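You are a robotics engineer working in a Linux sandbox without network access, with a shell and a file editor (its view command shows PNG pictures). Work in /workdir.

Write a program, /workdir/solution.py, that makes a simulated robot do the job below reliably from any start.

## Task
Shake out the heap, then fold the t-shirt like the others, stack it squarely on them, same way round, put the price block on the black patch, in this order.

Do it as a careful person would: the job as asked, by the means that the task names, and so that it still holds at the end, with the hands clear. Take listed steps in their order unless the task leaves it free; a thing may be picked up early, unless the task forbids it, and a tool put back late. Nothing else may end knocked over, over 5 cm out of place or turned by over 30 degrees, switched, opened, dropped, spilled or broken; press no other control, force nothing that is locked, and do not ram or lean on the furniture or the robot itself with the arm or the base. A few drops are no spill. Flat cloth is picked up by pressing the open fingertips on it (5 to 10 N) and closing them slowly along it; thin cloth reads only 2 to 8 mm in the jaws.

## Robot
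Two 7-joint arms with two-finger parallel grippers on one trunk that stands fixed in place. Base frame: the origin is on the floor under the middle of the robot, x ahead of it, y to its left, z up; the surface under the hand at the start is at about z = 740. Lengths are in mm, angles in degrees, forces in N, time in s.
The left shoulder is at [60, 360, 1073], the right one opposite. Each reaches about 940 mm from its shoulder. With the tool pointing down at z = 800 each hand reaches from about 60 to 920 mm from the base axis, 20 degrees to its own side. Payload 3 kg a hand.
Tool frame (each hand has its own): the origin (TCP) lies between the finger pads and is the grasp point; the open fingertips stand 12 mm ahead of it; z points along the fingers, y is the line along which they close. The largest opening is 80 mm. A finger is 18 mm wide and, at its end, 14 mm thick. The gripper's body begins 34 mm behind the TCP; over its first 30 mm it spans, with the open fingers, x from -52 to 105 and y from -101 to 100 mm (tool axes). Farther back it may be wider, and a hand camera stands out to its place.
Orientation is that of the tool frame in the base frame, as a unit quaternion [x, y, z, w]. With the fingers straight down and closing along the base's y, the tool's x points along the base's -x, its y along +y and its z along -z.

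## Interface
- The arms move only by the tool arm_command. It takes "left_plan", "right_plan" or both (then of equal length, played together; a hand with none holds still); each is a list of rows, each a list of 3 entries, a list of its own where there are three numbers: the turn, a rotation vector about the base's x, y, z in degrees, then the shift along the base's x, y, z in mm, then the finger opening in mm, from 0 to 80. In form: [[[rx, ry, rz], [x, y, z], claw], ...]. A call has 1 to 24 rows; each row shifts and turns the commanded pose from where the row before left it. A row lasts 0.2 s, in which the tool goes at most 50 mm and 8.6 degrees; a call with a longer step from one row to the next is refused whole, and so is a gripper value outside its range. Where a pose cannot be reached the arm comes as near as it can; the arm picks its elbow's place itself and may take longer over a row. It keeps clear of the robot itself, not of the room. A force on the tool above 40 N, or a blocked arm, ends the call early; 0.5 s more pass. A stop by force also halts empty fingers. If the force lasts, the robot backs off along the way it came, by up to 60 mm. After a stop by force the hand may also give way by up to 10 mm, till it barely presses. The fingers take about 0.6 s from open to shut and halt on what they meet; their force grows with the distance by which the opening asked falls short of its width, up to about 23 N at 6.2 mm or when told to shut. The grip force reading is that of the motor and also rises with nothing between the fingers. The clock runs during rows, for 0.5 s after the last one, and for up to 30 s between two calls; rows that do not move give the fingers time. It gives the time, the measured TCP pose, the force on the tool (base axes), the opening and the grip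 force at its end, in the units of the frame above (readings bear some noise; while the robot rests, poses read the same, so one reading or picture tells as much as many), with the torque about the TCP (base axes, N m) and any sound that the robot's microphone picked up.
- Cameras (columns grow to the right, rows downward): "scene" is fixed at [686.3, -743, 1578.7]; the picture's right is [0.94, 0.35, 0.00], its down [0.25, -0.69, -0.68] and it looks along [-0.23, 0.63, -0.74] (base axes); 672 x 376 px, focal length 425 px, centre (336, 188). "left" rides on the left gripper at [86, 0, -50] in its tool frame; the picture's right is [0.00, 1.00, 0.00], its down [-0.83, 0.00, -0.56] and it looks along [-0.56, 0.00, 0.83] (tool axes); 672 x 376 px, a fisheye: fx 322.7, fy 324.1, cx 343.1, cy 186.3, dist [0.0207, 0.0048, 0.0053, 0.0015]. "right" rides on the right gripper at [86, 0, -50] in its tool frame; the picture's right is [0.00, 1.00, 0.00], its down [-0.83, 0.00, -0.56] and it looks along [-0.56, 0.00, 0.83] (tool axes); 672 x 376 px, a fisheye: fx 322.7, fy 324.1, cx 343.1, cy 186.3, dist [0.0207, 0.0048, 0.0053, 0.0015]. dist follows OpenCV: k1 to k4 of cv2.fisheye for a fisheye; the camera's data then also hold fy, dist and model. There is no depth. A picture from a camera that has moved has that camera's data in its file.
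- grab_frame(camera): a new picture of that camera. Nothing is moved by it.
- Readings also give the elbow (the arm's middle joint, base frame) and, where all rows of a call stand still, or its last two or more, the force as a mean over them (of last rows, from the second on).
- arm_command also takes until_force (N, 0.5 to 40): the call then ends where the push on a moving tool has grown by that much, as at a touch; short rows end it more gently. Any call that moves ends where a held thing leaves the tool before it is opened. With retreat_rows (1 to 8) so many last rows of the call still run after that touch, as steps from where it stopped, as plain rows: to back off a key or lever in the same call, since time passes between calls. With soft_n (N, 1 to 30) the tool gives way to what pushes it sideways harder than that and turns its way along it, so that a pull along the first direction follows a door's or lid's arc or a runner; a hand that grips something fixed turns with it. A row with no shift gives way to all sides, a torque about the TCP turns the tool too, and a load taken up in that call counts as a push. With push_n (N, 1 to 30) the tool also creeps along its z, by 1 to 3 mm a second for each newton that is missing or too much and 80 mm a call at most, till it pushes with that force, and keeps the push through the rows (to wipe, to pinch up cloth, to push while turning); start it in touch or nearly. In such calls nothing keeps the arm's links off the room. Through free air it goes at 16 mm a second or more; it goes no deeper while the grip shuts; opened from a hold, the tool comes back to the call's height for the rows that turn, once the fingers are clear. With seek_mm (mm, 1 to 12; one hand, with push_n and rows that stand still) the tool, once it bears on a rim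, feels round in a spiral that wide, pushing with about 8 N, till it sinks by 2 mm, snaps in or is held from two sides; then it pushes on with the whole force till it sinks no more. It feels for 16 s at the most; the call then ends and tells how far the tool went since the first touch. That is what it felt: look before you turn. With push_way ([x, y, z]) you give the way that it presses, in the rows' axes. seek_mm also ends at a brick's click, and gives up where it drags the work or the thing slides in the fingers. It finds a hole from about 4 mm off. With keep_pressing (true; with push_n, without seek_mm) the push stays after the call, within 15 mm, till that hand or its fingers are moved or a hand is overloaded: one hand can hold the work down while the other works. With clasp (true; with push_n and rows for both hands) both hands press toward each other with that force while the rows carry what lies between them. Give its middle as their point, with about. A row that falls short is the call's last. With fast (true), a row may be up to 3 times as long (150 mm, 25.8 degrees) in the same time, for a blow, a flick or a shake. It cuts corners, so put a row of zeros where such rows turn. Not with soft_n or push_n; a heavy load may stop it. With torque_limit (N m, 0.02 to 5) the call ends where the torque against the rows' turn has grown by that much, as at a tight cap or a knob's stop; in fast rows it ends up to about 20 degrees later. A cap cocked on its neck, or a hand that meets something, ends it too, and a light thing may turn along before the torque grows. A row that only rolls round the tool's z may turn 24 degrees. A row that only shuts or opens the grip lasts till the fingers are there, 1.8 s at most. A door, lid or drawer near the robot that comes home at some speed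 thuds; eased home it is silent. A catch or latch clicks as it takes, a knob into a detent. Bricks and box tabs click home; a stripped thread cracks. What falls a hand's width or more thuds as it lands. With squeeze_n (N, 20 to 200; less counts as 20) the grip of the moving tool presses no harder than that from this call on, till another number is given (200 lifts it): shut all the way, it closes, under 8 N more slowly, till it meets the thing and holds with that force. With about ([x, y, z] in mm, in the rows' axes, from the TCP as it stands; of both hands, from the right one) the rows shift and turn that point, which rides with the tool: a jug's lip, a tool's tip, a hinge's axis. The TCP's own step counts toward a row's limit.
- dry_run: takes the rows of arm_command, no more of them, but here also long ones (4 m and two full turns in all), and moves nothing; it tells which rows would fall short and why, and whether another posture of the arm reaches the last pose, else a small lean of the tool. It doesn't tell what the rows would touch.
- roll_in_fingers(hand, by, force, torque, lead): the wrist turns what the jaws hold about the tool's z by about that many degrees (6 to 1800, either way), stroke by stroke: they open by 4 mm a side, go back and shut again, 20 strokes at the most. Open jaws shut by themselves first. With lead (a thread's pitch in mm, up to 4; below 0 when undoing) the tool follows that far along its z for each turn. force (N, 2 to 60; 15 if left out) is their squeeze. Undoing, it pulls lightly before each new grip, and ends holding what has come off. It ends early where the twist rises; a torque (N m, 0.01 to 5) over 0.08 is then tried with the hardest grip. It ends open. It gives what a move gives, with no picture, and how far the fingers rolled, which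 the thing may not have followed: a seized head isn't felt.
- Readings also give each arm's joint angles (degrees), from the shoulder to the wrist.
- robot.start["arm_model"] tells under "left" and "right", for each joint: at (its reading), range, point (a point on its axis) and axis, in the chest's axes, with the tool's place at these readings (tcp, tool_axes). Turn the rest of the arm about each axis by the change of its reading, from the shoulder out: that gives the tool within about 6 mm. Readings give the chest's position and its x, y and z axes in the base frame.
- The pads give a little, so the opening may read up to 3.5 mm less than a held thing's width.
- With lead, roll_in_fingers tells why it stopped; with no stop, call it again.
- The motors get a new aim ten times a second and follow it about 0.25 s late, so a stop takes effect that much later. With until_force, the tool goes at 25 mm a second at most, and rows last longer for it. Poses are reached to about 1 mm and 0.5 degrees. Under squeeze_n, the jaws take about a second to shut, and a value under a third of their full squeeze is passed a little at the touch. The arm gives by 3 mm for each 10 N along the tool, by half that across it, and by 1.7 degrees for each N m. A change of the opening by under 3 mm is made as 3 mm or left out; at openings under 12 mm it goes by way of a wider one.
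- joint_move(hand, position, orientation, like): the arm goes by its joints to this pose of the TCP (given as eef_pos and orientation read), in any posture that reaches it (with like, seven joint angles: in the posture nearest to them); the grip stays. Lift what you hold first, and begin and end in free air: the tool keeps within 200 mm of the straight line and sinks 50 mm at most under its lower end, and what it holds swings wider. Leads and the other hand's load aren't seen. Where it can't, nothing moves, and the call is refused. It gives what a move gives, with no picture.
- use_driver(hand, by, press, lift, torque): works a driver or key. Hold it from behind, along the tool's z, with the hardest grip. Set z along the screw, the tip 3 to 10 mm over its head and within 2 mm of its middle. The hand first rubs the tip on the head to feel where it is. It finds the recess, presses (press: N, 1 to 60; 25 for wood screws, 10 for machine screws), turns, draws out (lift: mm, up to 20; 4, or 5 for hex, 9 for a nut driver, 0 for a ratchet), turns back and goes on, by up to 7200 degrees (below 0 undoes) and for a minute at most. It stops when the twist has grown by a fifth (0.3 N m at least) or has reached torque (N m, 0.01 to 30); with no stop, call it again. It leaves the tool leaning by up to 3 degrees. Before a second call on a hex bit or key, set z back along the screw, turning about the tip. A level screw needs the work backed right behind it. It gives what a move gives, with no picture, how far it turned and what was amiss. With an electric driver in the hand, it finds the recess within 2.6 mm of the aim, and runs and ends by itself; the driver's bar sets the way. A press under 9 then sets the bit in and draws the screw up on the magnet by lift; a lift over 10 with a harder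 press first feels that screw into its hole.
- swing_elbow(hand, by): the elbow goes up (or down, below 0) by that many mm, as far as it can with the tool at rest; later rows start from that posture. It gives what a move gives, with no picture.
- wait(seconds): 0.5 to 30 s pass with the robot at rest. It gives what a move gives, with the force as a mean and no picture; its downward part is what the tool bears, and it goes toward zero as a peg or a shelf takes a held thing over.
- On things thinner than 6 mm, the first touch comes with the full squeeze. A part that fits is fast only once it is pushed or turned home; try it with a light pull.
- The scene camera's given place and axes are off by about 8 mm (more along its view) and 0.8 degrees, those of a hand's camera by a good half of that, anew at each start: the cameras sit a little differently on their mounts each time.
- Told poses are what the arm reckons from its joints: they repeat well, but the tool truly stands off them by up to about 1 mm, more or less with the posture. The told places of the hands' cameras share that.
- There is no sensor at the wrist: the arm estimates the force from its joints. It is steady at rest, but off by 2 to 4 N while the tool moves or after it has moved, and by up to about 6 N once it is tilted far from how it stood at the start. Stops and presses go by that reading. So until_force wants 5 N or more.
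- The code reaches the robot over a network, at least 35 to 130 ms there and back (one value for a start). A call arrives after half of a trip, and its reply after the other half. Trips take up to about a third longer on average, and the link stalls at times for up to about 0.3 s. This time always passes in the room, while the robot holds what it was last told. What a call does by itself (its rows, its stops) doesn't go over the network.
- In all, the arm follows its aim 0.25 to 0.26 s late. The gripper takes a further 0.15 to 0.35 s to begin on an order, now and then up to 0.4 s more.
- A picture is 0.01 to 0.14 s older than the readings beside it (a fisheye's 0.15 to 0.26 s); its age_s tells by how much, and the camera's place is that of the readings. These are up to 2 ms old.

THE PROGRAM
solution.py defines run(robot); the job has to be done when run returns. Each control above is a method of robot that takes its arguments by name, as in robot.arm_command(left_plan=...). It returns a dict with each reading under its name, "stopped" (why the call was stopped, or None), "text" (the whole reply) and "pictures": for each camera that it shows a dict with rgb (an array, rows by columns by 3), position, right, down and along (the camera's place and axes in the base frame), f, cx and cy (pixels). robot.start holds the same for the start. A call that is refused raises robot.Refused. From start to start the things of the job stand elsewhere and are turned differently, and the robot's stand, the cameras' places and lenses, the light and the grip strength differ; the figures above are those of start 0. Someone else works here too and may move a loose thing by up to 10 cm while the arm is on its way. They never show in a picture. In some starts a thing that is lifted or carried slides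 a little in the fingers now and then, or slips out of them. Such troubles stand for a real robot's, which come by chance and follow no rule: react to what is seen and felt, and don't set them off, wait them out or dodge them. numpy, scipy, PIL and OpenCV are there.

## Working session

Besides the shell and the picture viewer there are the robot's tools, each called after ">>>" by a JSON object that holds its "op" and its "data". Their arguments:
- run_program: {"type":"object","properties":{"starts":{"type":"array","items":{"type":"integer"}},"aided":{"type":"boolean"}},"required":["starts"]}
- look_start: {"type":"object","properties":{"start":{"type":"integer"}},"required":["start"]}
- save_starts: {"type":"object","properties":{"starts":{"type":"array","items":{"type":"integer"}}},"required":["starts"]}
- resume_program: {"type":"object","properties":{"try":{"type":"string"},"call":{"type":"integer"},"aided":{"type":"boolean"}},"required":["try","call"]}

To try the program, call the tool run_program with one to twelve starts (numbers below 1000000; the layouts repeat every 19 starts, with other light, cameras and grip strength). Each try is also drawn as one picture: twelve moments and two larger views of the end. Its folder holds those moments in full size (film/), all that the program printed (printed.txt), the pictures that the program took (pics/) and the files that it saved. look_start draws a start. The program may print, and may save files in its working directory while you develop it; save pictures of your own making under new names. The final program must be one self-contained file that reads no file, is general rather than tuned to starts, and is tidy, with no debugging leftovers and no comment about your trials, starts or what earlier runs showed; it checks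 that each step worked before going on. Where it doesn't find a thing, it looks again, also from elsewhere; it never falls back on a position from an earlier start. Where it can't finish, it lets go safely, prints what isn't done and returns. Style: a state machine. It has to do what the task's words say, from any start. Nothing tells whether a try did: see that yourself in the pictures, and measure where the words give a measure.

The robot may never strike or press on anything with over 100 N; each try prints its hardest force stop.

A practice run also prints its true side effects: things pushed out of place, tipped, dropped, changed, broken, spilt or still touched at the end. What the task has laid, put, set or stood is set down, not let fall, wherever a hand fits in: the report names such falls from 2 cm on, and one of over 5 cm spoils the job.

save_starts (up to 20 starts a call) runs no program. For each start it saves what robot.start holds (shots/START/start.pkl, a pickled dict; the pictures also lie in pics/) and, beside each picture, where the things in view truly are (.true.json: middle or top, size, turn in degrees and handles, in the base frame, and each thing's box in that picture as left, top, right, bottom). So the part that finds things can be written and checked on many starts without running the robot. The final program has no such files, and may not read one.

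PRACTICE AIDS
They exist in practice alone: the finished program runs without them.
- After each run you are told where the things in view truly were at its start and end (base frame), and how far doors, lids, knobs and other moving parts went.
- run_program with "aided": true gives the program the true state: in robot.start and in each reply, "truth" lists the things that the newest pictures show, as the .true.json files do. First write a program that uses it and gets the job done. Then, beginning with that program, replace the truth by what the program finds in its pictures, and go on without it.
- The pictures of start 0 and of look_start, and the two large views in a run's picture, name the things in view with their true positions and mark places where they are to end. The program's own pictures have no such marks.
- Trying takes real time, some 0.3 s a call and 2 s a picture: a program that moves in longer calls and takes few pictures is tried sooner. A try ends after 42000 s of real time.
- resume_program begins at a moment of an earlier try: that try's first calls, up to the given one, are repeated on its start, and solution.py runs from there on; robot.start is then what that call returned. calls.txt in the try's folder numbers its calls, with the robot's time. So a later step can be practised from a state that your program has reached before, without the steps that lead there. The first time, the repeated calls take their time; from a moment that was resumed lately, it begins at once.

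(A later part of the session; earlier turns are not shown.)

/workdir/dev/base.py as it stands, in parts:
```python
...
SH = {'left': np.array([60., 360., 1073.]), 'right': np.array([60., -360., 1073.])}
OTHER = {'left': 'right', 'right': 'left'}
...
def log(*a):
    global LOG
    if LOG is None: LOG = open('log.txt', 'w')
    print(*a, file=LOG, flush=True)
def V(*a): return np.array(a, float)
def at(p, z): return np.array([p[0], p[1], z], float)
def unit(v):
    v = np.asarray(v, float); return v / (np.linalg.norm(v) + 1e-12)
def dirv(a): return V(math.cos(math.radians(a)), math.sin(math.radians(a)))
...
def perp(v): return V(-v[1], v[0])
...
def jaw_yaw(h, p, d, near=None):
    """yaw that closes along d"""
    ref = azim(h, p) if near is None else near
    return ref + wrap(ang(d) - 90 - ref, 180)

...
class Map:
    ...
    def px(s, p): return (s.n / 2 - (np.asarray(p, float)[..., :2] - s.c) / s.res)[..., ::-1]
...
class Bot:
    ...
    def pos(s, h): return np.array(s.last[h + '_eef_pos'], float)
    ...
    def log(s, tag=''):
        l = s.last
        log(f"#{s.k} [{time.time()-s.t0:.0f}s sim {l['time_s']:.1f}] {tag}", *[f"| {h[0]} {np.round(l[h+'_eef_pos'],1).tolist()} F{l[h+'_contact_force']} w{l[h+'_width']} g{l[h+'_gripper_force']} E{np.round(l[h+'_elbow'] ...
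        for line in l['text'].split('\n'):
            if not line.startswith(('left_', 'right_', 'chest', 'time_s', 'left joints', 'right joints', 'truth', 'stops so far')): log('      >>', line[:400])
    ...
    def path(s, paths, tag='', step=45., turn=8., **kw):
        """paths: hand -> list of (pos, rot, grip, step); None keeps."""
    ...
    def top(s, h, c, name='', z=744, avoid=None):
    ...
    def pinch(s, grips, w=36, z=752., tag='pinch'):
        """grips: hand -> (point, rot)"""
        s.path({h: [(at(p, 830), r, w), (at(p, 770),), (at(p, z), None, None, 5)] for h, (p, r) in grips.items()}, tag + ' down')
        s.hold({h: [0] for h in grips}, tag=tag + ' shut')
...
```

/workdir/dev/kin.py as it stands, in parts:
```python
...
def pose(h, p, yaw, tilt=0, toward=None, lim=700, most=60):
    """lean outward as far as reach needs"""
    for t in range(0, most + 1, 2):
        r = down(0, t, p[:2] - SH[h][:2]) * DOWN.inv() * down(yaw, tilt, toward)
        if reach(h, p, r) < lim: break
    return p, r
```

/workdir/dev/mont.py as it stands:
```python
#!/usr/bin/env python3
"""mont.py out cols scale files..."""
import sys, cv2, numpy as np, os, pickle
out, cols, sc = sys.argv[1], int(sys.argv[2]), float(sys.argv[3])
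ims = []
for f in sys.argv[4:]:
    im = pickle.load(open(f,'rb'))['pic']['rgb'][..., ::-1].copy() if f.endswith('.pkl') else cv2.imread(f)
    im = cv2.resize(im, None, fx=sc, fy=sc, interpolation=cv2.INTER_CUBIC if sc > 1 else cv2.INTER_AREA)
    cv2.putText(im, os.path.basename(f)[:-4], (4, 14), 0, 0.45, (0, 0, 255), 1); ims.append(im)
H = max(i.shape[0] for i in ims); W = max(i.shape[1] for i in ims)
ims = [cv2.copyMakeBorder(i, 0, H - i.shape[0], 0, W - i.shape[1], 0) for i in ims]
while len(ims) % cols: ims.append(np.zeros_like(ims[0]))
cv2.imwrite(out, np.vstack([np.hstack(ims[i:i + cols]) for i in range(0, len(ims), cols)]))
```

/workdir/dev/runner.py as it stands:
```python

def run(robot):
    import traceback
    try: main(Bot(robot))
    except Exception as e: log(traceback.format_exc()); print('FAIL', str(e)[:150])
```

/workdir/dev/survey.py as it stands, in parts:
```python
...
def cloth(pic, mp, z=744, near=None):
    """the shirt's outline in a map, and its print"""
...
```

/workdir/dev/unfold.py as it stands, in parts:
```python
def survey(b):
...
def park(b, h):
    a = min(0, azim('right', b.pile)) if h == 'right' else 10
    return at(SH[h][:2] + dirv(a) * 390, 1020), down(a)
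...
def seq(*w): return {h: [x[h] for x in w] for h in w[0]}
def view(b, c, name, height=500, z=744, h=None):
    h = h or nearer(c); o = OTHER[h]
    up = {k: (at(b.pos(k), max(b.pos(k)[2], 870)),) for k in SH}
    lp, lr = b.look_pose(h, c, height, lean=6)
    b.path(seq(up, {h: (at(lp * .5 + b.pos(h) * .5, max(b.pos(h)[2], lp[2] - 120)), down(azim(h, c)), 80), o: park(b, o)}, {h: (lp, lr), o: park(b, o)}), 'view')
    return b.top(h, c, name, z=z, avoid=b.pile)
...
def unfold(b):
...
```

View /workdir/start0/pics/000_scene.png

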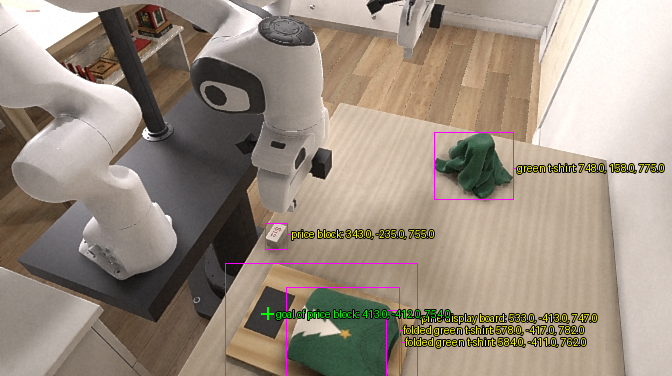

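```bash
cd /workdir; ls runs/008_start0 runs/008_start0/film; cat runs/008_start0/log.txt | cut -c1-260; cat shots/0/pics/*scene*.true.json | head -c 5000
```

```text
runs/008_start0:
calls.txt
film
film.png
log.txt
pics
printed.txt
solution.py
t_05heap.png
t_06strip.png
t_07laid.png
t_08flat.png
v_01far_left.pkl
v_02far_right.pkl
v_03near_left.pkl
v_04near_right.pkl
v_05heap_left.pkl
v_06strip_right.pkl
v_07laid_left.pkl
v_08flat_left.pkl

runs/008_start0/film:
00_0s.png
01_6s.png
02_16s.png
03_24s.png
04_31s.png
05_36s.png
06_36s.png
07_43s.png
08_48s.png
09_56s.png
10_61s.png
11_61s.png
#1 [1s sim 1.6]  | l [440.2, 249.6, 1199.0] F[2.7, 0.9, 0.0] w80.0 g0.0 E[-22, 385, 1388] | r [440.7, -249.9, 1200.1] F[-1.7, 0.7, -1.8] w80.0 g0.1 E[-27, -359, 1388]
#2 snap 01far {'top_z': 860.0, 'own_corners': [[649.0, 172.0, 742.0], [728.0, 127.0, 741.0], [791.0, 66.0, 741.0], [750.0, 262.0, 741.0]], 'lies_open': 0.23, 'neck': [853.0, 161.0, 748.0]}
#3 snap 02far {'top_z': 860.0, 'own_corners': [[649.0, 172.0, 742.0], [728.0, 127.0, 741.0], [791.0, 66.0, 741.0], [750.0, 262.0, 741.0]], 'lies_open': 0.23, 'neck': [853.0, 161.0, 748.0]}
#4 [4s sim 3.1]  | l [400.2, 250.6, 1200.2] F[1.9, 2.5, -0.4] w80.0 g0.1 E[31, 373, 1398] | r [399.7, -249.6, 1200.3] F[-1.2, 0.6, -1.6] w80.0 g0.1 E[26, -355, 1398]
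#5 snap 03near {'top_z': 860.0, 'own_corners': [[649.0, 172.0, 742.0], [728.0, 127.0, 741.0], [791.0, 66.0, 741.0], [750.0, 262.0, 741.0]], 'lies_open': 0.23, 'neck': [853.0, 161.0, 748.0]}
#6 snap 04near {'top_z': 860.0, 'own_corners': [[649.0, 172.0, 742.0], [728.0, 127.0, 741.0], [791.0, 66.0, 741.0], [750.0, 262.0, 741.0]], 'lies_open': 0.23, 'neck': [853.0, 161.0, 748.0]}
frame [540.  40.] 0 [739.44836601 163.04575163] [ 587.1269584  -420.23987034]
#7 [9s sim 6.2]  | l [713.3, 171.2, 1047.1] F[1.2, 0.9, -0.7] w80.0 g0.1 E[315, 285, 1263] | r [447.0, -404.4, 1019.9] F[-0.5, -0.8, -3.3] w80.0 g0.1 E[8, -364, 1395]
#8 snap 05heap {'top_z': 860.0, 'own_corners': [[649.0, 172.0, 742.0], [728.0, 127.0, 741.0], [791.0, 66.0, 741.0], [750.0, 262.0, 741.0]], 'lies_open': 0.23, 'neck': [853.0, 161.0, 748.0]}
#9 [34s sim 9.6] pinch down | l [756.3, 266.7, 754.8] F[1.4, 0.8, 5.0] w36.3 g0.1 E[358, 316, 1199] | r [446.7, -404.2, 1020.0] F[-0.5, -0.5, -2.6] w80.0 g0.1 E[7, -364, 1395]
#10 [57s sim 10.9] pinch shut | l [756.7, 265.7, 754.8] F[0.0, -1.0, 6.9] w2.5 g23.1 E[358, 316, 1199] | r [446.7, -404.2, 1019.9] F[-0.2, -0.3, -2.5] w80.0 g0.1 E[7, -364, 1395]
#11 [113s sim 16.3] strip | l [559.6, 63.5, 996.8] F[2.2, -0.4, 0.0] w2.5 g23.5 E[182, 297, 1369] | r [446.7, -404.2, 1019.9] F[-0.3, -0.9, -3.9] w80.0 g0.1 E[7, -364, 1395]
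#12 [133s sim 18.5] strip | l [560.1, 309.6, 790.1] F[2.6, -0.6, 1.2] w2.5 g22.6 E[263, 338, 1328] | r [446.8, -404.5, 1019.8] F[-1.0, 0.3, -3.8] w80.0 g0.0 E[7, -364, 1395]
#13 [157s sim 20.7]  | l [560.2, 310.0, 789.8] F[1.5, 0.6, 0.2] w2.5 g23.2 E[263, 338, 1328] | r [538.6, -72.8, 1017.5] F[0.5, -0.2, -2.2] w80.0 g0.1 E[204, -293, 1358]
#14 snap 06strip {'top_z': 790.0, 'own_corners': [[611.0, 116.0, 741.0], [474.0, 15.0, 742.0], [580.0, -90.0, 750.0], [563.0, 316.0, 773.0]], 'lies_open': 0.44, 'neck': [528.0, 96.0, 760.0]}
#15 [201s sim 23.6] pinch down | l [560.4, 310.2, 789.9] F[0.9, 0.9, -0.6] w2.5 g23.3 E[263, 338, 1328] | r [606.9, -91.8, 756.0] F[-1.6, -1.5, 5.6] w36.3 g0.2 E[309, -265, 1261]
#16 [220s sim 24.8] pinch shut | l [560.3, 310.3, 789.8] F[0.9, 0.8, -0.6] w2.5 g23.1 E[263, 339, 1328] | r [607.0, -91.4, 756.2] F[-0.3, 0.8, 6.2] w2.3 g23.4 E[309, -264, 1261]
half span 202.89944553891715
#17 [265s sim 27.9] up | l [541.0, 243.9, 1101.2] F[1.7, -0.9, 0.2] w2.5 g22.7 E[83, 351, 1399] | r [540.6, -163.1, 1101.8] F[-1.4, -0.4, -2.0] w2.3 g23.3 E[104, -337, 1396]
#18 [296s sim 30.7] shake | l [540.0, 243.0, 1091.5] F[2.4, -0.2, 0.2] w2.5 g22.9 E[85, 350, 1398] | r [539.8, -163.4, 1093.1] F[-1.1, 0.0, -1.7] w2.3 g22.9 E[104, -336, 1396]
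#19 [337s sim 34.5] lay | l [410.0, 243.0, 767.7] F[3.1, -0.6, 0.0] w2.5 g22.9 E[224, 313, 1352] | r [409.5, -163.7, 768.3] F[-0.1, 0.7, -2.4] w2.3 g23.0 E[225, -285, 1345]
#20 [346s sim 35.8] release | l [395.1, 243.4, 799.4] F[2.0, 0.5, 0.5] w40.5 g0.1 E[182, 324, 1374] | r [394.8, -164.0, 800.8] F[-1.1, 0.5, -1.6] w40.3 g0.0 E[189, -299, 1367]
#21 [349s sim 39.2] view | l [544.1, 38.6, 1157.3] F[1.8, 0.6, -0.5] w80.0 g0.0 E[238, 265, 1330] | r [447.2, -405.5, 1019.7] F[-1.7, 0.0, -2.5] w40.3 g0.1 E[6, -371, 1395]
#22 snap 07laid {'top_z': 777.0, 'own_corners': [[660.0, 206.0, 744.0], [680.0, -81.0, 746.0], [383.0, -162.0, 758.0], [412.0, 251.0, 752.0]], 'lies_open': 0.79, 'neck': [379.0, 49.0, 742.0]}
hem 1.0 (array([682., -80.]), array([662., 204.]), array([-0.99752952, -0.07024856]))
print 0.0
#23 [362s sim 43.1] pinch down | l [656.3, 196.8, 754.5] F[0.8, 1.5, 5.8] w36.1 g0.4 E[328, 314, 1254] | r [674.4, -73.3, 754.7] F[-1.3, -1.5, -0.1] w36.3 g0.2 E[332, -252, 1218]
#24 [381s sim 44.7] pinch shut | l [656.9, 195.8, 754.7] F[0.8, -1.6, 6.0] w2.1 g23.2 E[328, 314, 1254] | r [674.1, -71.5, 754.7] F[-3.0, 1.7, 0.2] w2.7 g23.3 E[332, -250, 1217]
half span 133.9264070301298
#25 [411s sim 48.3] up | l [541.7, 174.5, 1171.6] F[1.0, -0.5, 0.8] w1.9 g23.1 E[89, 337, 1397] | r [538.9, -93.9, 1172.1] F[-2.2, 1.3, -1.3] w2.7 g23.1 E[118, -325, 1392]
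#26 [432s sim 51.0] shake | l [540.6, 174.4, 1162.1] F[-0.2, -0.4, 0.3] w1.9 g23.4 E[89, 337, 1397] | r [539.1, -94.2, 1162.1] F[-0.9, 0.3, -2.4] w2.7 g22.9 E[119, -325, 1392]
#27 [474s sim 55.6] lay | l [725.5, 174.3, 767.7] F[2.0, 0.7, 0.7] w2.1 g23.2 E[350, 310, 1214] | r [724.2, -94.2, 768.0] F[0.0, 1.1, -2.9] w2.7 g22.7 E[348, -265, 1195]
#28 [486s sim 56.8] release | l [741.4, 174.7, 799.2] F[1.3, 1.0, -0.8] w39.9 g0.1 E[347, 312, 1221] | r [739.3, -94.5, 799.7] F[-0.4, 0.2, -3.3] w39.7 g0.0 E[346, -267, 1200]
#29 [488s sim 60.9] view | l [543.9, 38.5, 1158.3] F[1.8, 1.6, 0.5] w80.0 g0.0 E[238, 267, 1331] | r [447.1, -404.7, 1019.9] F[-0.3, 0.1, -1.8] w39.7 g0.1 E[7, -367, 1395]
#30 snap 08flat {'top_z': 778.0, 'own_corners': [[744.0, 185.0, 744.0], [744.0, -90.0, 749.0], [443.0, -151.0, 747.0], [475.0, 227.0, 741.0]], 'lies_open': 0.95, 'neck': [373.0, 34.0, 742.0]}
{"time_s": 0.0, "things": [{"name": "green t-shirt", "centre": [748.0, 158.0, 775.0], "corners": [[644.0, 140.0, 747.0], [784.0, 56.0, 750.0], [856.0, 167.0, 742.0], [748.0, 273.0, 751.0]], "top_z": 860.0, "own_corners": [[649.0, 172.0, 742.0], [728.0, 127.0, 741.0], [791.0, 66.0, 741.0], [750.0, 262.0, 741.0]], "lies_open": 0.23, "neck": [853.0, 161.0, 748.0], "box": [434, 132, 513, 199]}, {"name": "price block", "centre": [343.0, -235.0, 755.0], "size": [50.0, 30.0, 30.0], "yaw": -92.0, "tilt": 0, "foot_top_z": [740.0, 770.0], "box": [265, 223, 287, 249]}, {"name": "black patch", "top": [413.0, -412.0, 754.0], "size": [100.0, 70.0], "yaw": -90.0}, {"name": "folded green t-shirt", "centre": [578.0, -417.0, 782.0], "size": [180.0, 199.0, 20.0], "yaw": -89.0, "tilt": 0, "foot_top_z": [772.0, 793.0], "box": [286, 287, 399, 376]}, {"name": "pine display board", "centre": [533.0, -413.0, 747.0], "size": [220.0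, 330.0, 14.0], "yaw": -90.0, "tilt": 0, "foot_top_z": [740.0, 754.0], "box": [225, 263, 417, 376]}, {"name": "folded green t-shirt", "centre": [584.0, -411.0, 762.0], "size": [180.0, 199.0, 20.0], "yaw": -92.0, "tilt": 0, "foot_top_z": [749.0, 774.0], "box": [386, 310, 401, 376]}]}
```

```bash
cd /workdir; python3 dev/mont.py /tmp/a.png 3 1.4 runs/008_start0/t_08flat.png runs/008_start2/t_*flat.png runs/008_start16/t_*flat.png; python3 dev/mont.py /tmp/b.png 2 1.0 runs/008_start0/v_08flat_left.pkl runs/008_start0/v_02far_right.pkl runs/008_start0/v_04near_right.pkl runs/008_start2/v_02far_right.pkl; ls runs/003_start0 runs/004_start0 runs/005_start3
```

```text
runs/003_start0:
calls.txt
film
film.png
pics
printed.txt
solution.py
v_01_left.pkl
v_02_left.pkl
v_03_right.pkl
v_04_scene.pkl
v_05_left.pkl

runs/004_start0:
calls.txt
film
film.png
log.txt
pics
printed.txt
solution.py
t_02strip1.png
t_04strip2.png
t_06laid.png
v_01held_left.pkl
v_02strip1_right.pkl
v_03held_right.pkl
v_04strip2_left.pkl
v_05hang_scene.pkl
v_06laid_right.pkl

runs/005_start3:
calls.txt
film
film.png
log.txt
pics
printed.txt
rec.pkl
solution.py
v_01_right.pkl
v_02_right.pkl
v_03_right.pkl
v_04_left.pkl
```

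View /tmp/a.png

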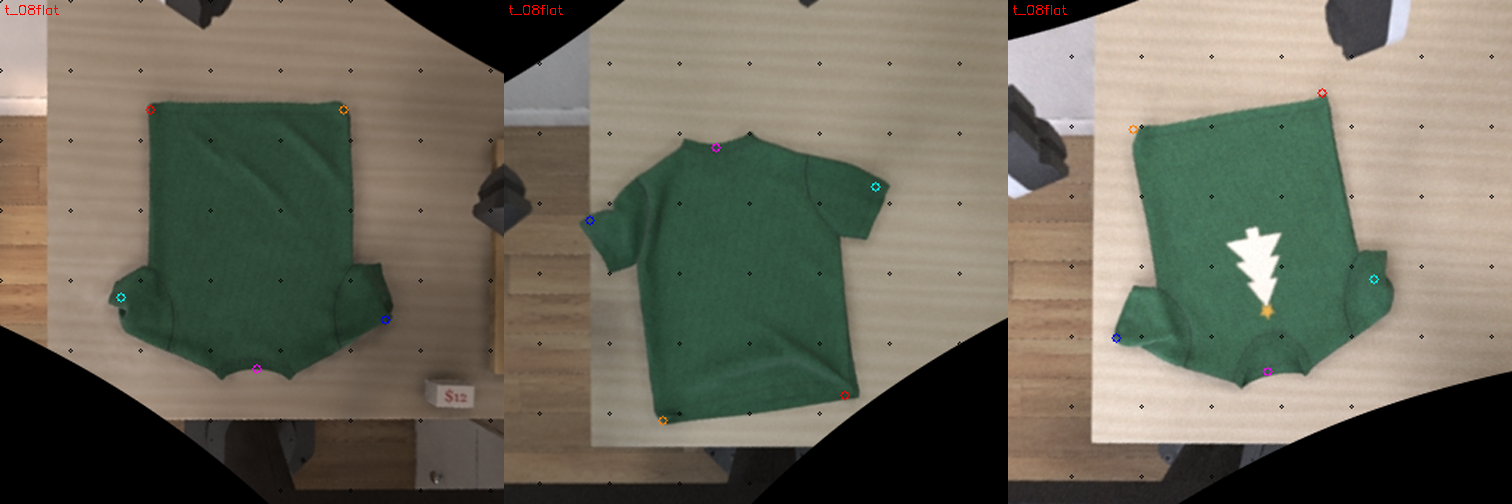

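View /tmp/b.png

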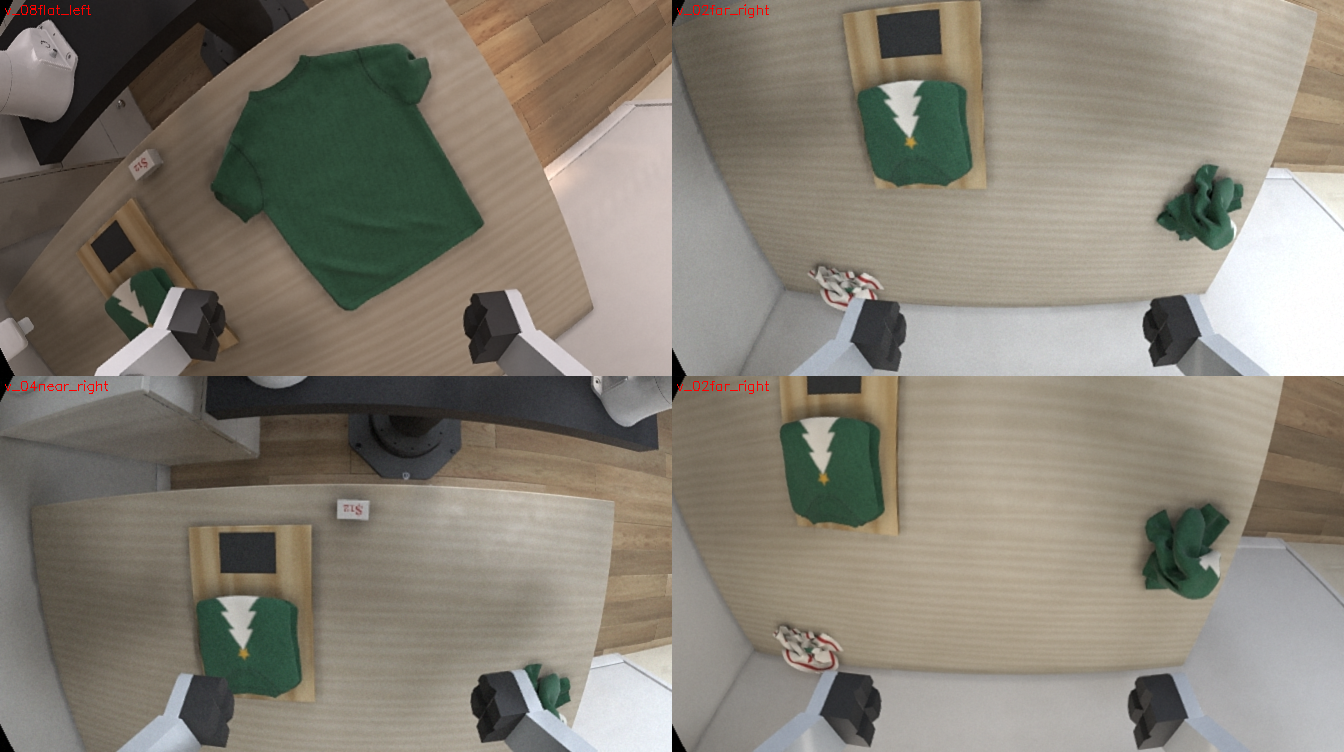

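```bash
cd /workdir; cat > dev/fold.py <<'EOF'

HALF = np.array([(0, 0), (142, 0), (142, 232), (178, 224), (210, 290), (128, 348), (50, 390), (28, 377), (0, 374)], float)
OUTLINE = np.vstack([HALF, HALF[::-1] * (-1, 1)])
class Frame:
    """across (t) and along (s) from the middle of the hem"""
    def __init__(s, o, a): s.o = np.array(o, float); s.a = a; s.n = dirv(a); s.e = -perp(s.n)
    def xy(s, t, l=None):
        q = np.asarray(t, float) if l is None else V(t, l)
        return s.o + q[..., :1] * s.e + q[..., 1:] * s.n
    def ts(s, P): return np.stack([(P - s.o) @ s.e, (P - s.o) @ s.n], -1)
def draw(mp, P):
    im = np.zeros((mp.n, mp.n), 'u1'); cv2.fillPoly(im, [np.round(mp.px(P) * 16).astype('i4')], 1, shift=4); return im > 0
def fit(mp, m, poly=OUTLINE, start=None):
    mid = V(0, 195); c = mp.XY[m].mean(0)
    frame = lambda x: Frame(x[:2] - dirv(x[2]) * mid[1], x[2])
    def score(x):
        d = draw(mp, frame(x).xy(poly)); return (d & m).sum() / (d | m).sum()
    x = max((V(*c, a) for a in (range(0, 360, 10) if start is None else [start])), key=score); best = score(x)
    for st in (8, 4, 2, 1):
        while True:
            y = max((x + d * st for d in np.vstack([np.diag([1, 1, .4]), -np.diag([1, 1, .4])])), key=score)
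            if score(y) <= best: break
            x, best = y, score(y)
    return frame(x), best
def inward(P, q): return unit(P[np.linalg.norm(P - q, axis=1) < 40].mean(0) - q)
def turn_over(b, grips, targets, tag, z_end=766, rise=.9, z=752., w=36, out=8):
    """grips: hand -> (point, rot)"""
    b.pinch({h: (pose(h, at(p, 752), y)) for h, (p, y) in grips.items()}, tag=tag, z=z, w=w)
    paths = {}
    for h, (p, y) in grips.items():
        q = targets[h]; R = np.linalg.norm(q - p) / 2; path = []
        for f, g in ((.12, .5), (.3, .85), (.5, 1), (.7, .85), (.88, .5), (1, 0)):
            path.append((*pose(h, at(p + (q - p) * f, 755 + (z_end - 755) * f + rise * R * g), y), None, 35))
        paths[h] = path + [(None,)]
    b.path(paths, tag + ' over')
    b.path({h: [(None, None, 24), (None,), (at(targets[h] + unit(targets[h] - grips[h][0]) * out, z_end + 12),), (at(targets[h] + unit(targets[h] - grips[h][0]) * out, 840),)] for h in grips}, tag + ' off')
EOF
cat > dev/mk.sh <<'EOF'
#!/bin/bash
cd /workdir; cat dev/base.py dev/kin.py dev/survey.py dev/unfold.py dev/fold.py dev/runner.py "$@" > solution.py; python3 -m py_compile solution.py
EOF
cat > dev/e8.py <<'EOF'

def main(b):
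    b.C, b.a, b.pile = V(540, 40), 0, V(587, -420)
    mp, m, w = b.top('left', b.C, 'flat', avoid=b.pile)
    F, s = fit(mp, m); log('fit', F.o, F.a, s)
    P = mp.XY[m]; T = F.ts(P); W = 86
    for sg in (1, -1):
        h = 'left' if (F.e * sg) @ dirv(b.a + 90) > 0 else 'right'; o = OTHER[h]
        sl = P[np.argmax(sg * T[:, 0] + .3 * T[:, 1] - 1e3 * (T[:, 1] < 180))]
        hc = F.xy(F.ts(P[np.argmax(sg * T[:, 0] - T[:, 1])]) + (0, 14))
        for name, q in (('sleeve', sl), ('hem', hc)):
            d = -sg * F.e if name == 'hem' else inward(P, q); p = q + d * 8
            t, l = F.ts(p); tg = F.xy(2 * sg * W - t, l); y = jaw_yaw(h, p, -sg * F.e)
            log(name, h, F.ts(p), F.ts(tg))
            b.path(seq({k: (at(b.pos(k), max(b.pos(k)[2], 870)),) for k in SH}, {h: (*pose(h, at(p, 900), y), 36), o: park(b, o)}), 'to')
            turn_over(b, {h: (p, y)}, {h: tg}, name)
            view(b, b.C, name, h=h, height=450)
EOF
dev/mk.sh dev/e8.py; cat > /tmp/f.py <<'EOF'
import sys; sys.path.insert(0,'/workdir')
from solution import *
import glob
for f in glob.glob('/workdir/runs/008_start*/v_*flat*.pkl'):
    d=pickle.load(open(f,'rb')); mp=Map(V(540,0 if '16' not in f else -170)); m,w=cloth(d['pic'],mp,744,mp.XY[...,1]>(-300 if '16' not in f else -500))
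    t=time.time(); F,s=fit(mp,m); print(f,F.o,F.a,s,time.time()-t)
EOF
python3 /tmp/f.py; ls runs/008_start2
```

```text
/workdir/runs/008_start16/v_08flat_right.pkl [ 716.86949358 -126.5700222 ] 189.6 0.9642430652700535 0.014151334762573242
/workdir/runs/008_start0/v_08flat_left.pkl [749.25714781  41.22290016] 180.4 0.97026981164093 0.012169599533081055
/workdir/runs/008_start2/v_08flat_right.pkl [302.90238684 -11.01224574] 6.8 0.9543118782528494 0.009833097457885742
calls.txt
film
film.png
log.txt
pics
printed.txt
solution.py
t_05heap.png
t_06strip.png
t_07laid.png
t_08flat.png
v_01far_left.pkl
v_02far_right.pkl
v_03near_left.pkl
v_04near_right.pkl
v_05heap_right.pkl
v_06strip_left.pkl
v_07laid_right.pkl
v_08flat_right.pkl
```

```bash
cd /workdir; grep frame runs/008_start2/log.txt; sed -i "s|    b.C, b.a, b.pile = V(540, 40), 0, V(587, -420)|    b.C, b.a, b.pile = V(540, 40), 0, V(587, -420); h0 = max(SH, key=lambda h: b.pos(h)[2])|; s|b.top('left', b.C, 'flat'|b.top(h0, b.C, 'flat'|" dev/e8.py; dev/mk.sh dev/e8.py; tail -5 runs/008_start2/calls.txt | cut -c1-200
```

```text
frame [530. -10.] 0 [648.54358974  79.82051282] [ 507.52620545 -564.50104822]
26 51.9 s arm_command
27 57.0 s arm_command
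28 58.3 s arm_command
29 62.7 s arm_command
30 62.8 s grab_frame
```

>>> {"op": "resume_program", "data": {"try": "008_start0", "call": 30, "aided": true}}

```text
start 0: the program ran to its end; ended at 116 s after 29 calls; force stops 0; side effects: none; picture: runs/009_start0/film.png
truly, at the start (base frame, mm): green t-shirt middle [748.0, 158.0, 775.0], its own corners (two of the hem, then the upper outer ends) [[649.0, 172.0, 742.0], [728.0, 127.0, 741.0], [791.0, 66.0, 741.0], [750.0, 262.0, 741.0]], the middle of its top edge [853.0, 161.0, 748.0], 23% lying open; price block middle [343.0, -235.0, 755.0], turned -92.0 degrees; black patch top [413.0, -412.0, 754.0], turned -90.0 degrees; folded green t-shirt middle [578.0, -417.0, 782.0], turned -89.0 degrees; pine display board middle [533.0, -413.0, 747.0], turned -90.0 degrees; folded green t-shirt middle [584.0, -411.0, 762.0], turned -92.0 degrees
truly, at the end (base frame, mm): green t-shirt middle [545.0, 38.0, 748.0], its own corners (two of the hem, then the upper outer ends) [[702.0, 180.0, 743.0], [709.0, -83.0, 748.0], [448.0, 49.0, 770.0], [481.0, 14.0, 747.0]], the middle of its top edge [374.0, 32.0, 742.0], 56% lying open; price block middle [343.0, -235.0, 755.0], turned -92.0 degrees; black patch top [413.0, -412.0, 754.0], turned -90.0 degrees
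```

```bash
cd /workdir; cat runs/009_start0/log.txt | cut -c1-200; python3 dev/mont.py /tmp/a.png 3 1.4 runs/009_start0/t_*.png
```

```text
#1 snap 01flat {'top_z': 778.0, 'own_corners': [[744.0, 185.0, 744.0], [744.0, -90.0, 749.0], [443.0, -151.0, 747.0], [475.0, 227.0, 741.0]], 'lies_open': 0.95, 'neck': [373.0, 34.0, 742.0]}
fit [751.23177675  41.78804573] 180.8 0.9689203372041846
sleeve left [196.17688373 279.71761465] [-24.17688373 279.71761465]
#2 [3s sim 64.3] to | l [470.1, 233.8, 900.0] F[1.5, 0.9, 0.1] w35.7 g0.1 E[127, 337, 1392] | r [447.3, -404.2, 1020.1] F[-1.6, -0.6, -2.3] w39.7 g0.0 E[4, -366, 1395]
#3 [9s sim 66.5] sleeve down | l [471.3, 232.9, 755.0] F[-0.2, -0.7, 9.0] w35.7 g0.0 E[258, 316, 1329] | r [447.1, -404.4, 1020.1] F[-0.9, -0.4, -2.5] w39.7 g0.1 E[4, -366, 1395]
#4 [22s sim 67.9] sleeve shut | l [472.1, 232.7, 755.3] F[0.6, -0.9, 8.8] w2.9 g23.4 E[258, 316, 1329] | r [447.2, -404.4, 1020.1] F[-0.9, -0.2, -2.5] w39.7 g0.1 E[4, -366, 1395]
#5 [55s sim 71.8] sleeve over | l [473.4, 14.1, 765.5] F[1.5, 1.0, 0.5] w2.9 g22.2 E[258, 232, 1299] | r [447.1, -404.2, 1020.2] F[-0.4, -1.2, -2.6] w39.7 g0.2 E[4, -366, 1395]
#6 [72s sim 73.8] sleeve off | l [473.9, 5.8, 839.4] F[1.5, 0.4, 0.2] w23.9 g0.1 E[222, 254, 1336] | r [447.3, -404.3, 1020.1] F[-0.4, -1.1, -2.2] w39.7 g0.1 E[4, -366, 1395]
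#7 [74s sim 76.5] view | l [549.7, 35.0, 1108.1] F[2.0, 1.3, 0.1] w79.8 g0.1 E[241, 265, 1328] | r [447.2, -404.3, 1020.1] F[-0.1, -0.8, -1.7] w39.7 g0.0 E[4, -366, 1395]
#8 snap 02sleeve {'top_z': 778.0, 'own_corners': [[702.0, 171.0, 745.0], [742.0, -89.0, 749.0], [443.0, -151.0, 747.0], [479.0, 17.0, 749.0]], 'lies_open': 0.72, 'neck': [374.0, 39.0, 742.0]}
hem left [132.21548526  13.27399209] [39.78451474 13.27399209]
#9 [76s sim 78.8] to | l [737.2, 173.4, 900.3] F[2.4, -0.4, 0.8] w36.3 g0.0 E[313, 303, 1272] | r [446.9, -404.3, 1020.2] F[-0.3, -0.8, -2.1] w39.7 g0.0 E[4, -366, 1395]
#10 [81s sim 81.0] hem down | l [738.3, 173.9, 753.7] F[0.7, 1.1, 5.7] w36.3 g0.0 E[356, 296, 1197] | r [446.9, -404.3, 1020.2] F[-0.7, 0.5, -2.0] w39.7 g0.1 E[4, -366, 1395]
#11 [87s sim 82.2] hem shut | l [738.5, 173.2, 753.9] F[0.5, -0.5, 6.0] w0.0 g17.1 E[355, 296, 1197] | r [446.9, -404.4, 1020.2] F[-0.9, 0.6, -2.0] w39.7 g0.1 E[4, -366, 1395]
#12 [92s sim 84.2] hem over | l [739.4, 81.3, 765.8] F[1.4, 1.1, 0.7] w0.0 g16.8 E[352, 256, 1175] | r [446.9, -404.5, 1020.1] F[-1.5, 0.6, -1.8] w39.7 g0.0 E[4, -366, 1395]
#13 [93s sim 86.2] hem off | l [739.4, 73.5, 839.4] F[2.3, -0.9, -0.7] w23.9 g0.0 E[336, 259, 1214] | r [447.2, -404.4, 1020.1] F[-1.4, 0.6, -2.0] w39.7 g0.1 E[4, -366, 1395]
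#14 [95s sim 88.9] view | l [550.1, 35.5, 1109.2] F[2.2, 2.1, 0.4] w79.6 g0.0 E[242, 266, 1328] | r [446.8, -404.5, 1020.1] F[-1.3, 0.9, -1.9] w39.7 g0.1 E[4, -366, 1395]
#15 snap 03hem {'top_z': 778.0, 'own_corners': [[701.0, 181.0, 742.0], [743.0, -87.0, 748.0], [443.0, -151.0, 748.0], [480.0, 17.0, 749.0]], 'lies_open': 0.73, 'neck': [374.0, 39.0, 742.0]}
sleeve right [-188.7885622   307.56260789] [ 16.7885622  307.56260789]
#16 [97s sim 91.8] to | l [445.3, 427.9, 1020.7] F[1.3, -0.6, 0.6] w79.6 g0.0 E[6, 364, 1395] | r [445.6, -151.3, 899.7] F[1.1, -0.8, -4.1] w35.7 g0.0 E[128, -322, 1390]
#17 [102s sim 94.0] sleeve down | l [446.0, 427.4, 1020.3] F[1.2, -0.3, -0.6] w79.6 g0.1 E[7, 364, 1395] | r [447.2, -151.8, 756.3] F[-3.0, -1.5, 7.4] w35.5 g0.0 E[252, -285, 1327]
#18 [110s sim 95.2] sleeve shut | l [446.0, 427.4, 1020.3] F[0.9, 0.0, -0.2] w79.6 g0.0 E[7, 364, 1395] | r [447.3, -151.0, 756.4] F[-2.1, 0.5, 9.0] w2.3 g22.6 E[251, -284, 1327]
#19 [130s sim 98.4] sleeve over | l [446.1, 427.4, 1020.3] F[1.3, 0.0, 1.0] w79.6 g0.0 E[7, 364, 1395] | r [443.0, 53.8, 766.8] F[-2.0, -2.0, -0.4] w2.3 g23.3 E[252, -207, 1288]
#20 [144s sim 100.3] sleeve off | l [446.4, 427.4, 1020.2] F[2.4, 1.2, 0.1] w79.6 g0.1 E[7, 364, 1395] | r [442.6, 62.2, 839.7] F[-1.8, 0.9, -3.0] w24.4 g0.2 E[222, -230, 1325]
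#21 [146s sim 103.1] view | l [445.9, 427.9, 1020.6] F[1.8, 0.7, 0.5] w79.6 g0.1 E[7, 364, 1395] | r [546.9, 45.8, 1109.1] F[-2.3, 2.0, -2.7] w80.0 g0.0 E[269, -218, 1280]
#22 snap 04sleeve {'top_z': 791.0, 'own_corners': [[702.0, 180.0, 743.0], [709.0, -83.0, 748.0], [448.0, 49.0, 770.0], [481.0, 14.0, 747.0]], 'lies_open': 0.56, 'neck': [374.0, 32.0, 742.0]}
hem right [-123.78592563   15.07190009] [-48.21407437  15.07190009]
#23 [148s sim 105.6] to | l [446.5, 428.1, 1020.5] F[1.5, 0.8, -0.4] w79.6 g0.0 E[7, 364, 1395] | r [737.6, -82.7, 900.1] F[-1.5, -1.0, -1.7] w35.7 g0.1 E[323, -272, 1246]
#24 [152s sim 107.8] hem down | l [446.3, 428.2, 1020.6] F[1.6, 0.6, 1.3] w79.6 g0.0 E[7, 364, 1395] | r [737.5, -82.7, 752.3] F[-3.5, -0.6, 3.1] w35.7 g0.1 E[355, -259, 1169]
#25 [155s sim 109.0] hem shut | l [446.3, 428.2, 1020.6] F[1.6, 0.5, 1.4] w79.6 g0.1 E[7, 364, 1395] | r [737.5, -82.7, 752.3] F[-1.2, 0.1, -0.9] w0.0 g18.3 E[355, -259, 1169]
#26 [158s sim 111.0] hem over | l [446.3, 428.2, 1020.6] F[1.9, 1.1, 0.4] w79.6 g0.0 E[7, 364, 1395] | r [736.5, -7.0, 765.8] F[-1.8, 0.5, -2.1] w0.0 g18.1 E[350, -225, 1140]
#27 [161s sim 112.9] hem off | l [446.4, 428.2, 1020.5] F[2.0, 1.1, 0.4] w79.6 g0.1 E[7, 364, 1395] | r [736.2, 0.6, 840.1] F[0.9, -0.9, -2.7] w23.9 g0.1 E[339, -228, 1180]
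#28 [163s sim 115.7] view | l [445.5, 427.8, 1020.5] F[1.6, 0.2, 0.2] w79.6 g0.0 E[6, 364, 1395] | r [547.1, 45.6, 1108.7] F[-0.8, 1.2, -1.9] w80.0 g0.1 E[268, -216, 1280]
#29 snap 05hem {'top_z': 791.0, 'own_corners': [[702.0, 180.0, 743.0], [709.0, -83.0, 748.0], [448.0, 49.0, 770.0], [481.0, 14.0, 747.0]], 'lies_open': 0.56, 'neck': [374.0, 32.0, 742.0]}
```

View /tmp/a.png

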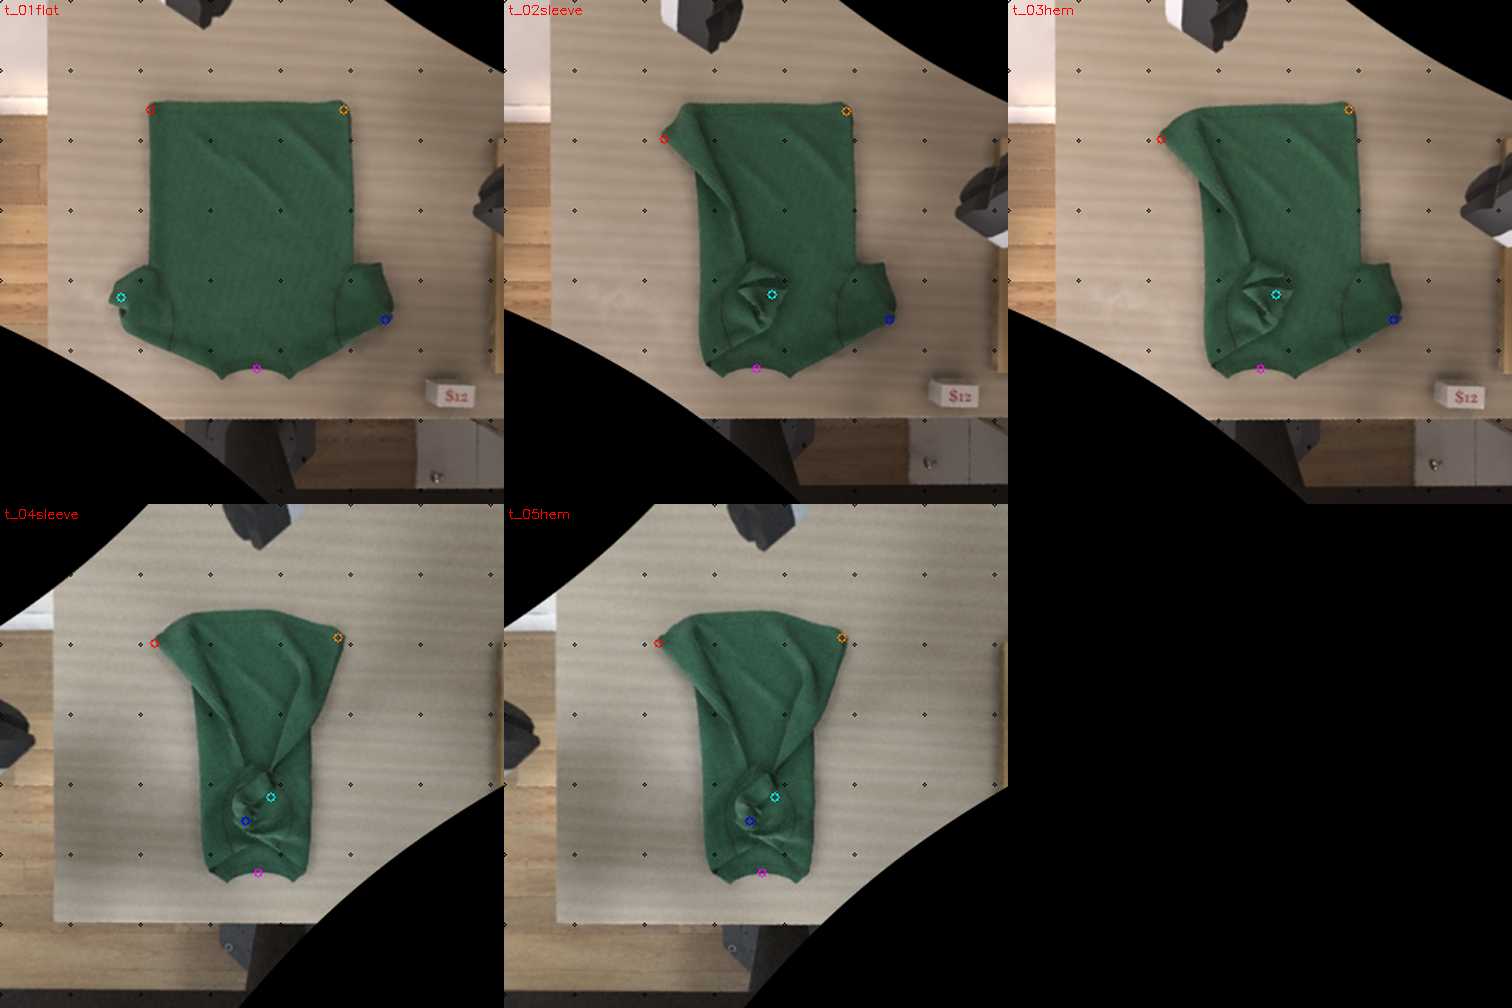

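```bash
cd /workdir; tail -3 runs/009_start0/calls.txt; head -3 runs/009_start0/calls.txt; cat > dev/e9.py <<'EOF'

def main(b):
    b.C, b.a, b.pile = V(540, 40), 0, V(587, -420); h0 = max(SH, key=lambda h: b.pos(h)[2])
    mp, m, w = b.top(h0, b.C, 'flat', avoid=b.pile)
    F = Frame(V(751, 40), 180.8)
    P = mp.XY[m]; T = F.ts(P); W = 86
    for sg in (-1, 1):
        h = 'left' if (F.e * sg) @ dirv(b.a + 90) > 0 else 'right'; o = OTHER[h]
        q = P[np.argmax(sg * T[:, 0] - .2 * T[:, 1])]
        d = inward(P, q); p = q + d * 10
        tg = F.xy(sg * 40, 8); y = jaw_yaw(h, p, d)
        log(h, F.ts(p), F.ts(tg))
        b.path(seq({k: (at(b.pos(k), max(b.pos(k)[2], 870)),) for k in SH}, {h: (*pose(h, at(p, 900), y), 36), o: park(b, o)}), 'to')
        turn_over(b, {h: (p, y)}, {h: tg}, 'hem', rise=.8)
        view(b, b.C, 'hem', h=h, height=450)
EOF
dev/mk.sh dev/e9.py
```

```text
57 112.9 s arm_command
58 115.7 s arm_command
59 115.7 s grab_frame
1 1.6 s arm_command
2 1.6 s grab_frame
3 1.7 s grab_frame
```

>>> {"op": "resume_program", "data": {"try": "009_start0", "call": 59, "aided": true}}

```text
start 0: the program ran to its end; ended at 146 s after 15 calls; force stops 0; side effects: none; picture: runs/010_start0/film.png
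truly, at the start (base frame, mm): green t-shirt middle [748.0, 158.0, 775.0], its own corners (two of the hem, then the upper outer ends) [[649.0, 172.0, 742.0], [728.0, 127.0, 741.0], [791.0, 66.0, 741.0], [750.0, 262.0, 741.0]], the middle of its top edge [853.0, 161.0, 748.0], 23% lying open; price block middle [343.0, -235.0, 755.0], turned -92.0 degrees; black patch top [413.0, -412.0, 754.0], turned -90.0 degrees; folded green t-shirt middle [578.0, -417.0, 782.0], turned -89.0 degrees; pine display board middle [533.0, -413.0, 747.0], turned -90.0 degrees; folded green t-shirt middle [584.0, -411.0, 762.0], turned -92.0 degrees
truly, at the end (base frame, mm): green t-shirt middle [568.0, 42.0, 749.0], its own corners (two of the hem, then the upper outer ends) [[745.0, 85.0, 763.0], [758.0, 18.0, 767.0], [477.0, 54.0, 771.0], [503.0, 16.0, 747.0]], the middle of its top edge [392.0, 34.0, 742.0], 49% lying open; price block middle [343.0, -235.0, 755.0], turned -92.0 degrees; black patch top [413.0, -412.0, 754.0], turned -90.0 degrees; folded green t-shirt middle [578.0, -417.0, 782.0], turned -89.0 degrees; pine display board middle [533.0, -413.0, 747.0], turned -90.0 degrees; folded green t-shirt middle [584.0, -411.0, 762.0], turned -92.0 degrees
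```

```bash
cd /workdir; cat runs/010_start0/log.txt | cut -c1-200; python3 dev/mont.py /tmp/a.png 3 1.4 runs/010_start0/t_*.png
```

```text
#1 snap 01flat {'top_z': 791.0, 'own_corners': [[702.0, 180.0, 743.0], [709.0, -83.0, 748.0], [448.0, 49.0, 770.0], [481.0, 14.0, 747.0]], 'lies_open': 0.56, 'neck': [374.0, 32.0, 742.0]}
right [-120.04726615   48.384437  ] [-40.   8.]
#2 [2s sim 118.2] to | l [445.4, 427.8, 1019.4] F[2.0, 0.2, 0.7] w79.6 g0.1 E[7, 363, 1395] | r [704.4, -81.2, 899.7] F[-0.6, 0.1, -1.9] w35.9 g0.1 E[309, -284, 1271]
#3 [6s sim 120.4] hem down | l [444.9, 428.0, 1019.5] F[2.4, 0.2, -0.4] w79.6 g0.0 E[7, 363, 1395] | r [705.6, -81.1, 754.3] F[-1.0, -1.3, 2.1] w35.9 g0.1 E[348, -269, 1196]
#4 [13s sim 121.6] hem shut | l [444.9, 428.0, 1019.5] F[2.5, 0.2, -0.4] w79.6 g0.1 E[7, 363, 1395] | r [705.1, -80.1, 754.5] F[-1.9, 0.6, 3.3] w2.9 g23.1 E[348, -268, 1196]
#5 [24s sim 123.5] hem over | l [444.9, 428.1, 1019.5] F[2.3, 0.7, 0.5] w79.6 g0.0 E[7, 363, 1395] | r [743.7, -1.0, 765.4] F[-0.4, -1.5, -1.8] w2.9 g22.8 E[354, -227, 1123]
#6 [35s sim 125.9] hem off | l [445.2, 428.0, 1019.4] F[2.9, -0.1, 0.3] w79.6 g0.0 E[7, 363, 1395] | r [747.5, 6.9, 839.1] F[-2.1, -1.1, -1.4] w23.9 g0.0 E[347, -228, 1156]
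#7 [37s sim 128.3] view | l [445.0, 428.0, 1020.2] F[1.2, -0.6, 0.8] w79.6 g0.0 E[7, 363, 1395] | r [548.0, 45.4, 1108.7] F[-1.6, 1.0, -2.4] w80.0 g0.2 E[269, -216, 1279]
#8 snap 02hem {'top_z': 787.0, 'own_corners': [[700.0, 185.0, 742.0], [747.0, 11.0, 770.0], [464.0, 48.0, 771.0], [491.0, 10.0, 747.0]], 'lies_open': 0.53, 'neck': [381.0, 26.0, 742.0]}
left [128.81342137  43.18531783] [40.  8.]
#9 [39s sim 131.7] to | l [706.1, 167.9, 900.0] F[2.3, 1.4, -1.1] w36.1 g0.1 E[296, 305, 1293] | r [448.7, -405.4, 1019.4] F[-0.5, -0.5, -2.7] w80.0 g0.1 E[8, -365, 1395]
#10 [45s sim 133.9] hem down | l [706.9, 168.0, 755.7] F[1.0, 0.7, 5.7] w36.1 g0.1 E[344, 293, 1220] | r [448.7, -405.1, 1019.5] F[-0.6, -0.7, -2.3] w80.0 g0.1 E[8, -365, 1395]
#11 [77s sim 139.5] hem shut | l [707.1, 167.5, 755.5] F[2.8, -0.1, 7.1] w3.4 g10.3 E[344, 293, 1220] | r [448.7, -405.2, 1019.5] F[-0.8, -0.6, -2.3] w80.0 g0.1 E[8, -365, 1395]
#12 [88s sim 141.5] hem over | l [742.7, 80.4, 766.4] F[1.9, 0.6, -0.4] w3.4 g10.3 E[353, 255, 1171] | r [448.7, -405.2, 1019.4] F[-0.2, -1.0, -2.5] w80.0 g0.0 E[8, -365, 1395]
#13 [97s sim 143.5] hem off | l [745.6, 72.8, 839.5] F[2.3, 1.5, -0.7] w24.4 g0.1 E[340, 257, 1207] | r [449.0, -405.1, 1019.3] F[0.2, -1.3, -2.4] w80.0 g0.0 E[9, -365, 1395]
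#14 [99s sim 145.8] view | l [548.3, 35.4, 1108.2] F[1.7, 1.5, 0.1] w79.6 g0.0 E[238, 264, 1330] | r [448.9, -405.3, 1018.6] F[1.4, -0.5, -4.1] w80.0 g0.2 E[9, -365, 1395]
#15 snap 03hem {'top_z': 786.0, 'own_corners': [[745.0, 85.0, 763.0], [758.0, 18.0, 767.0], [477.0, 54.0, 771.0], [503.0, 16.0, 747.0]], 'lies_open': 0.49, 'neck': [392.0, 34.0, 742.0]}
```

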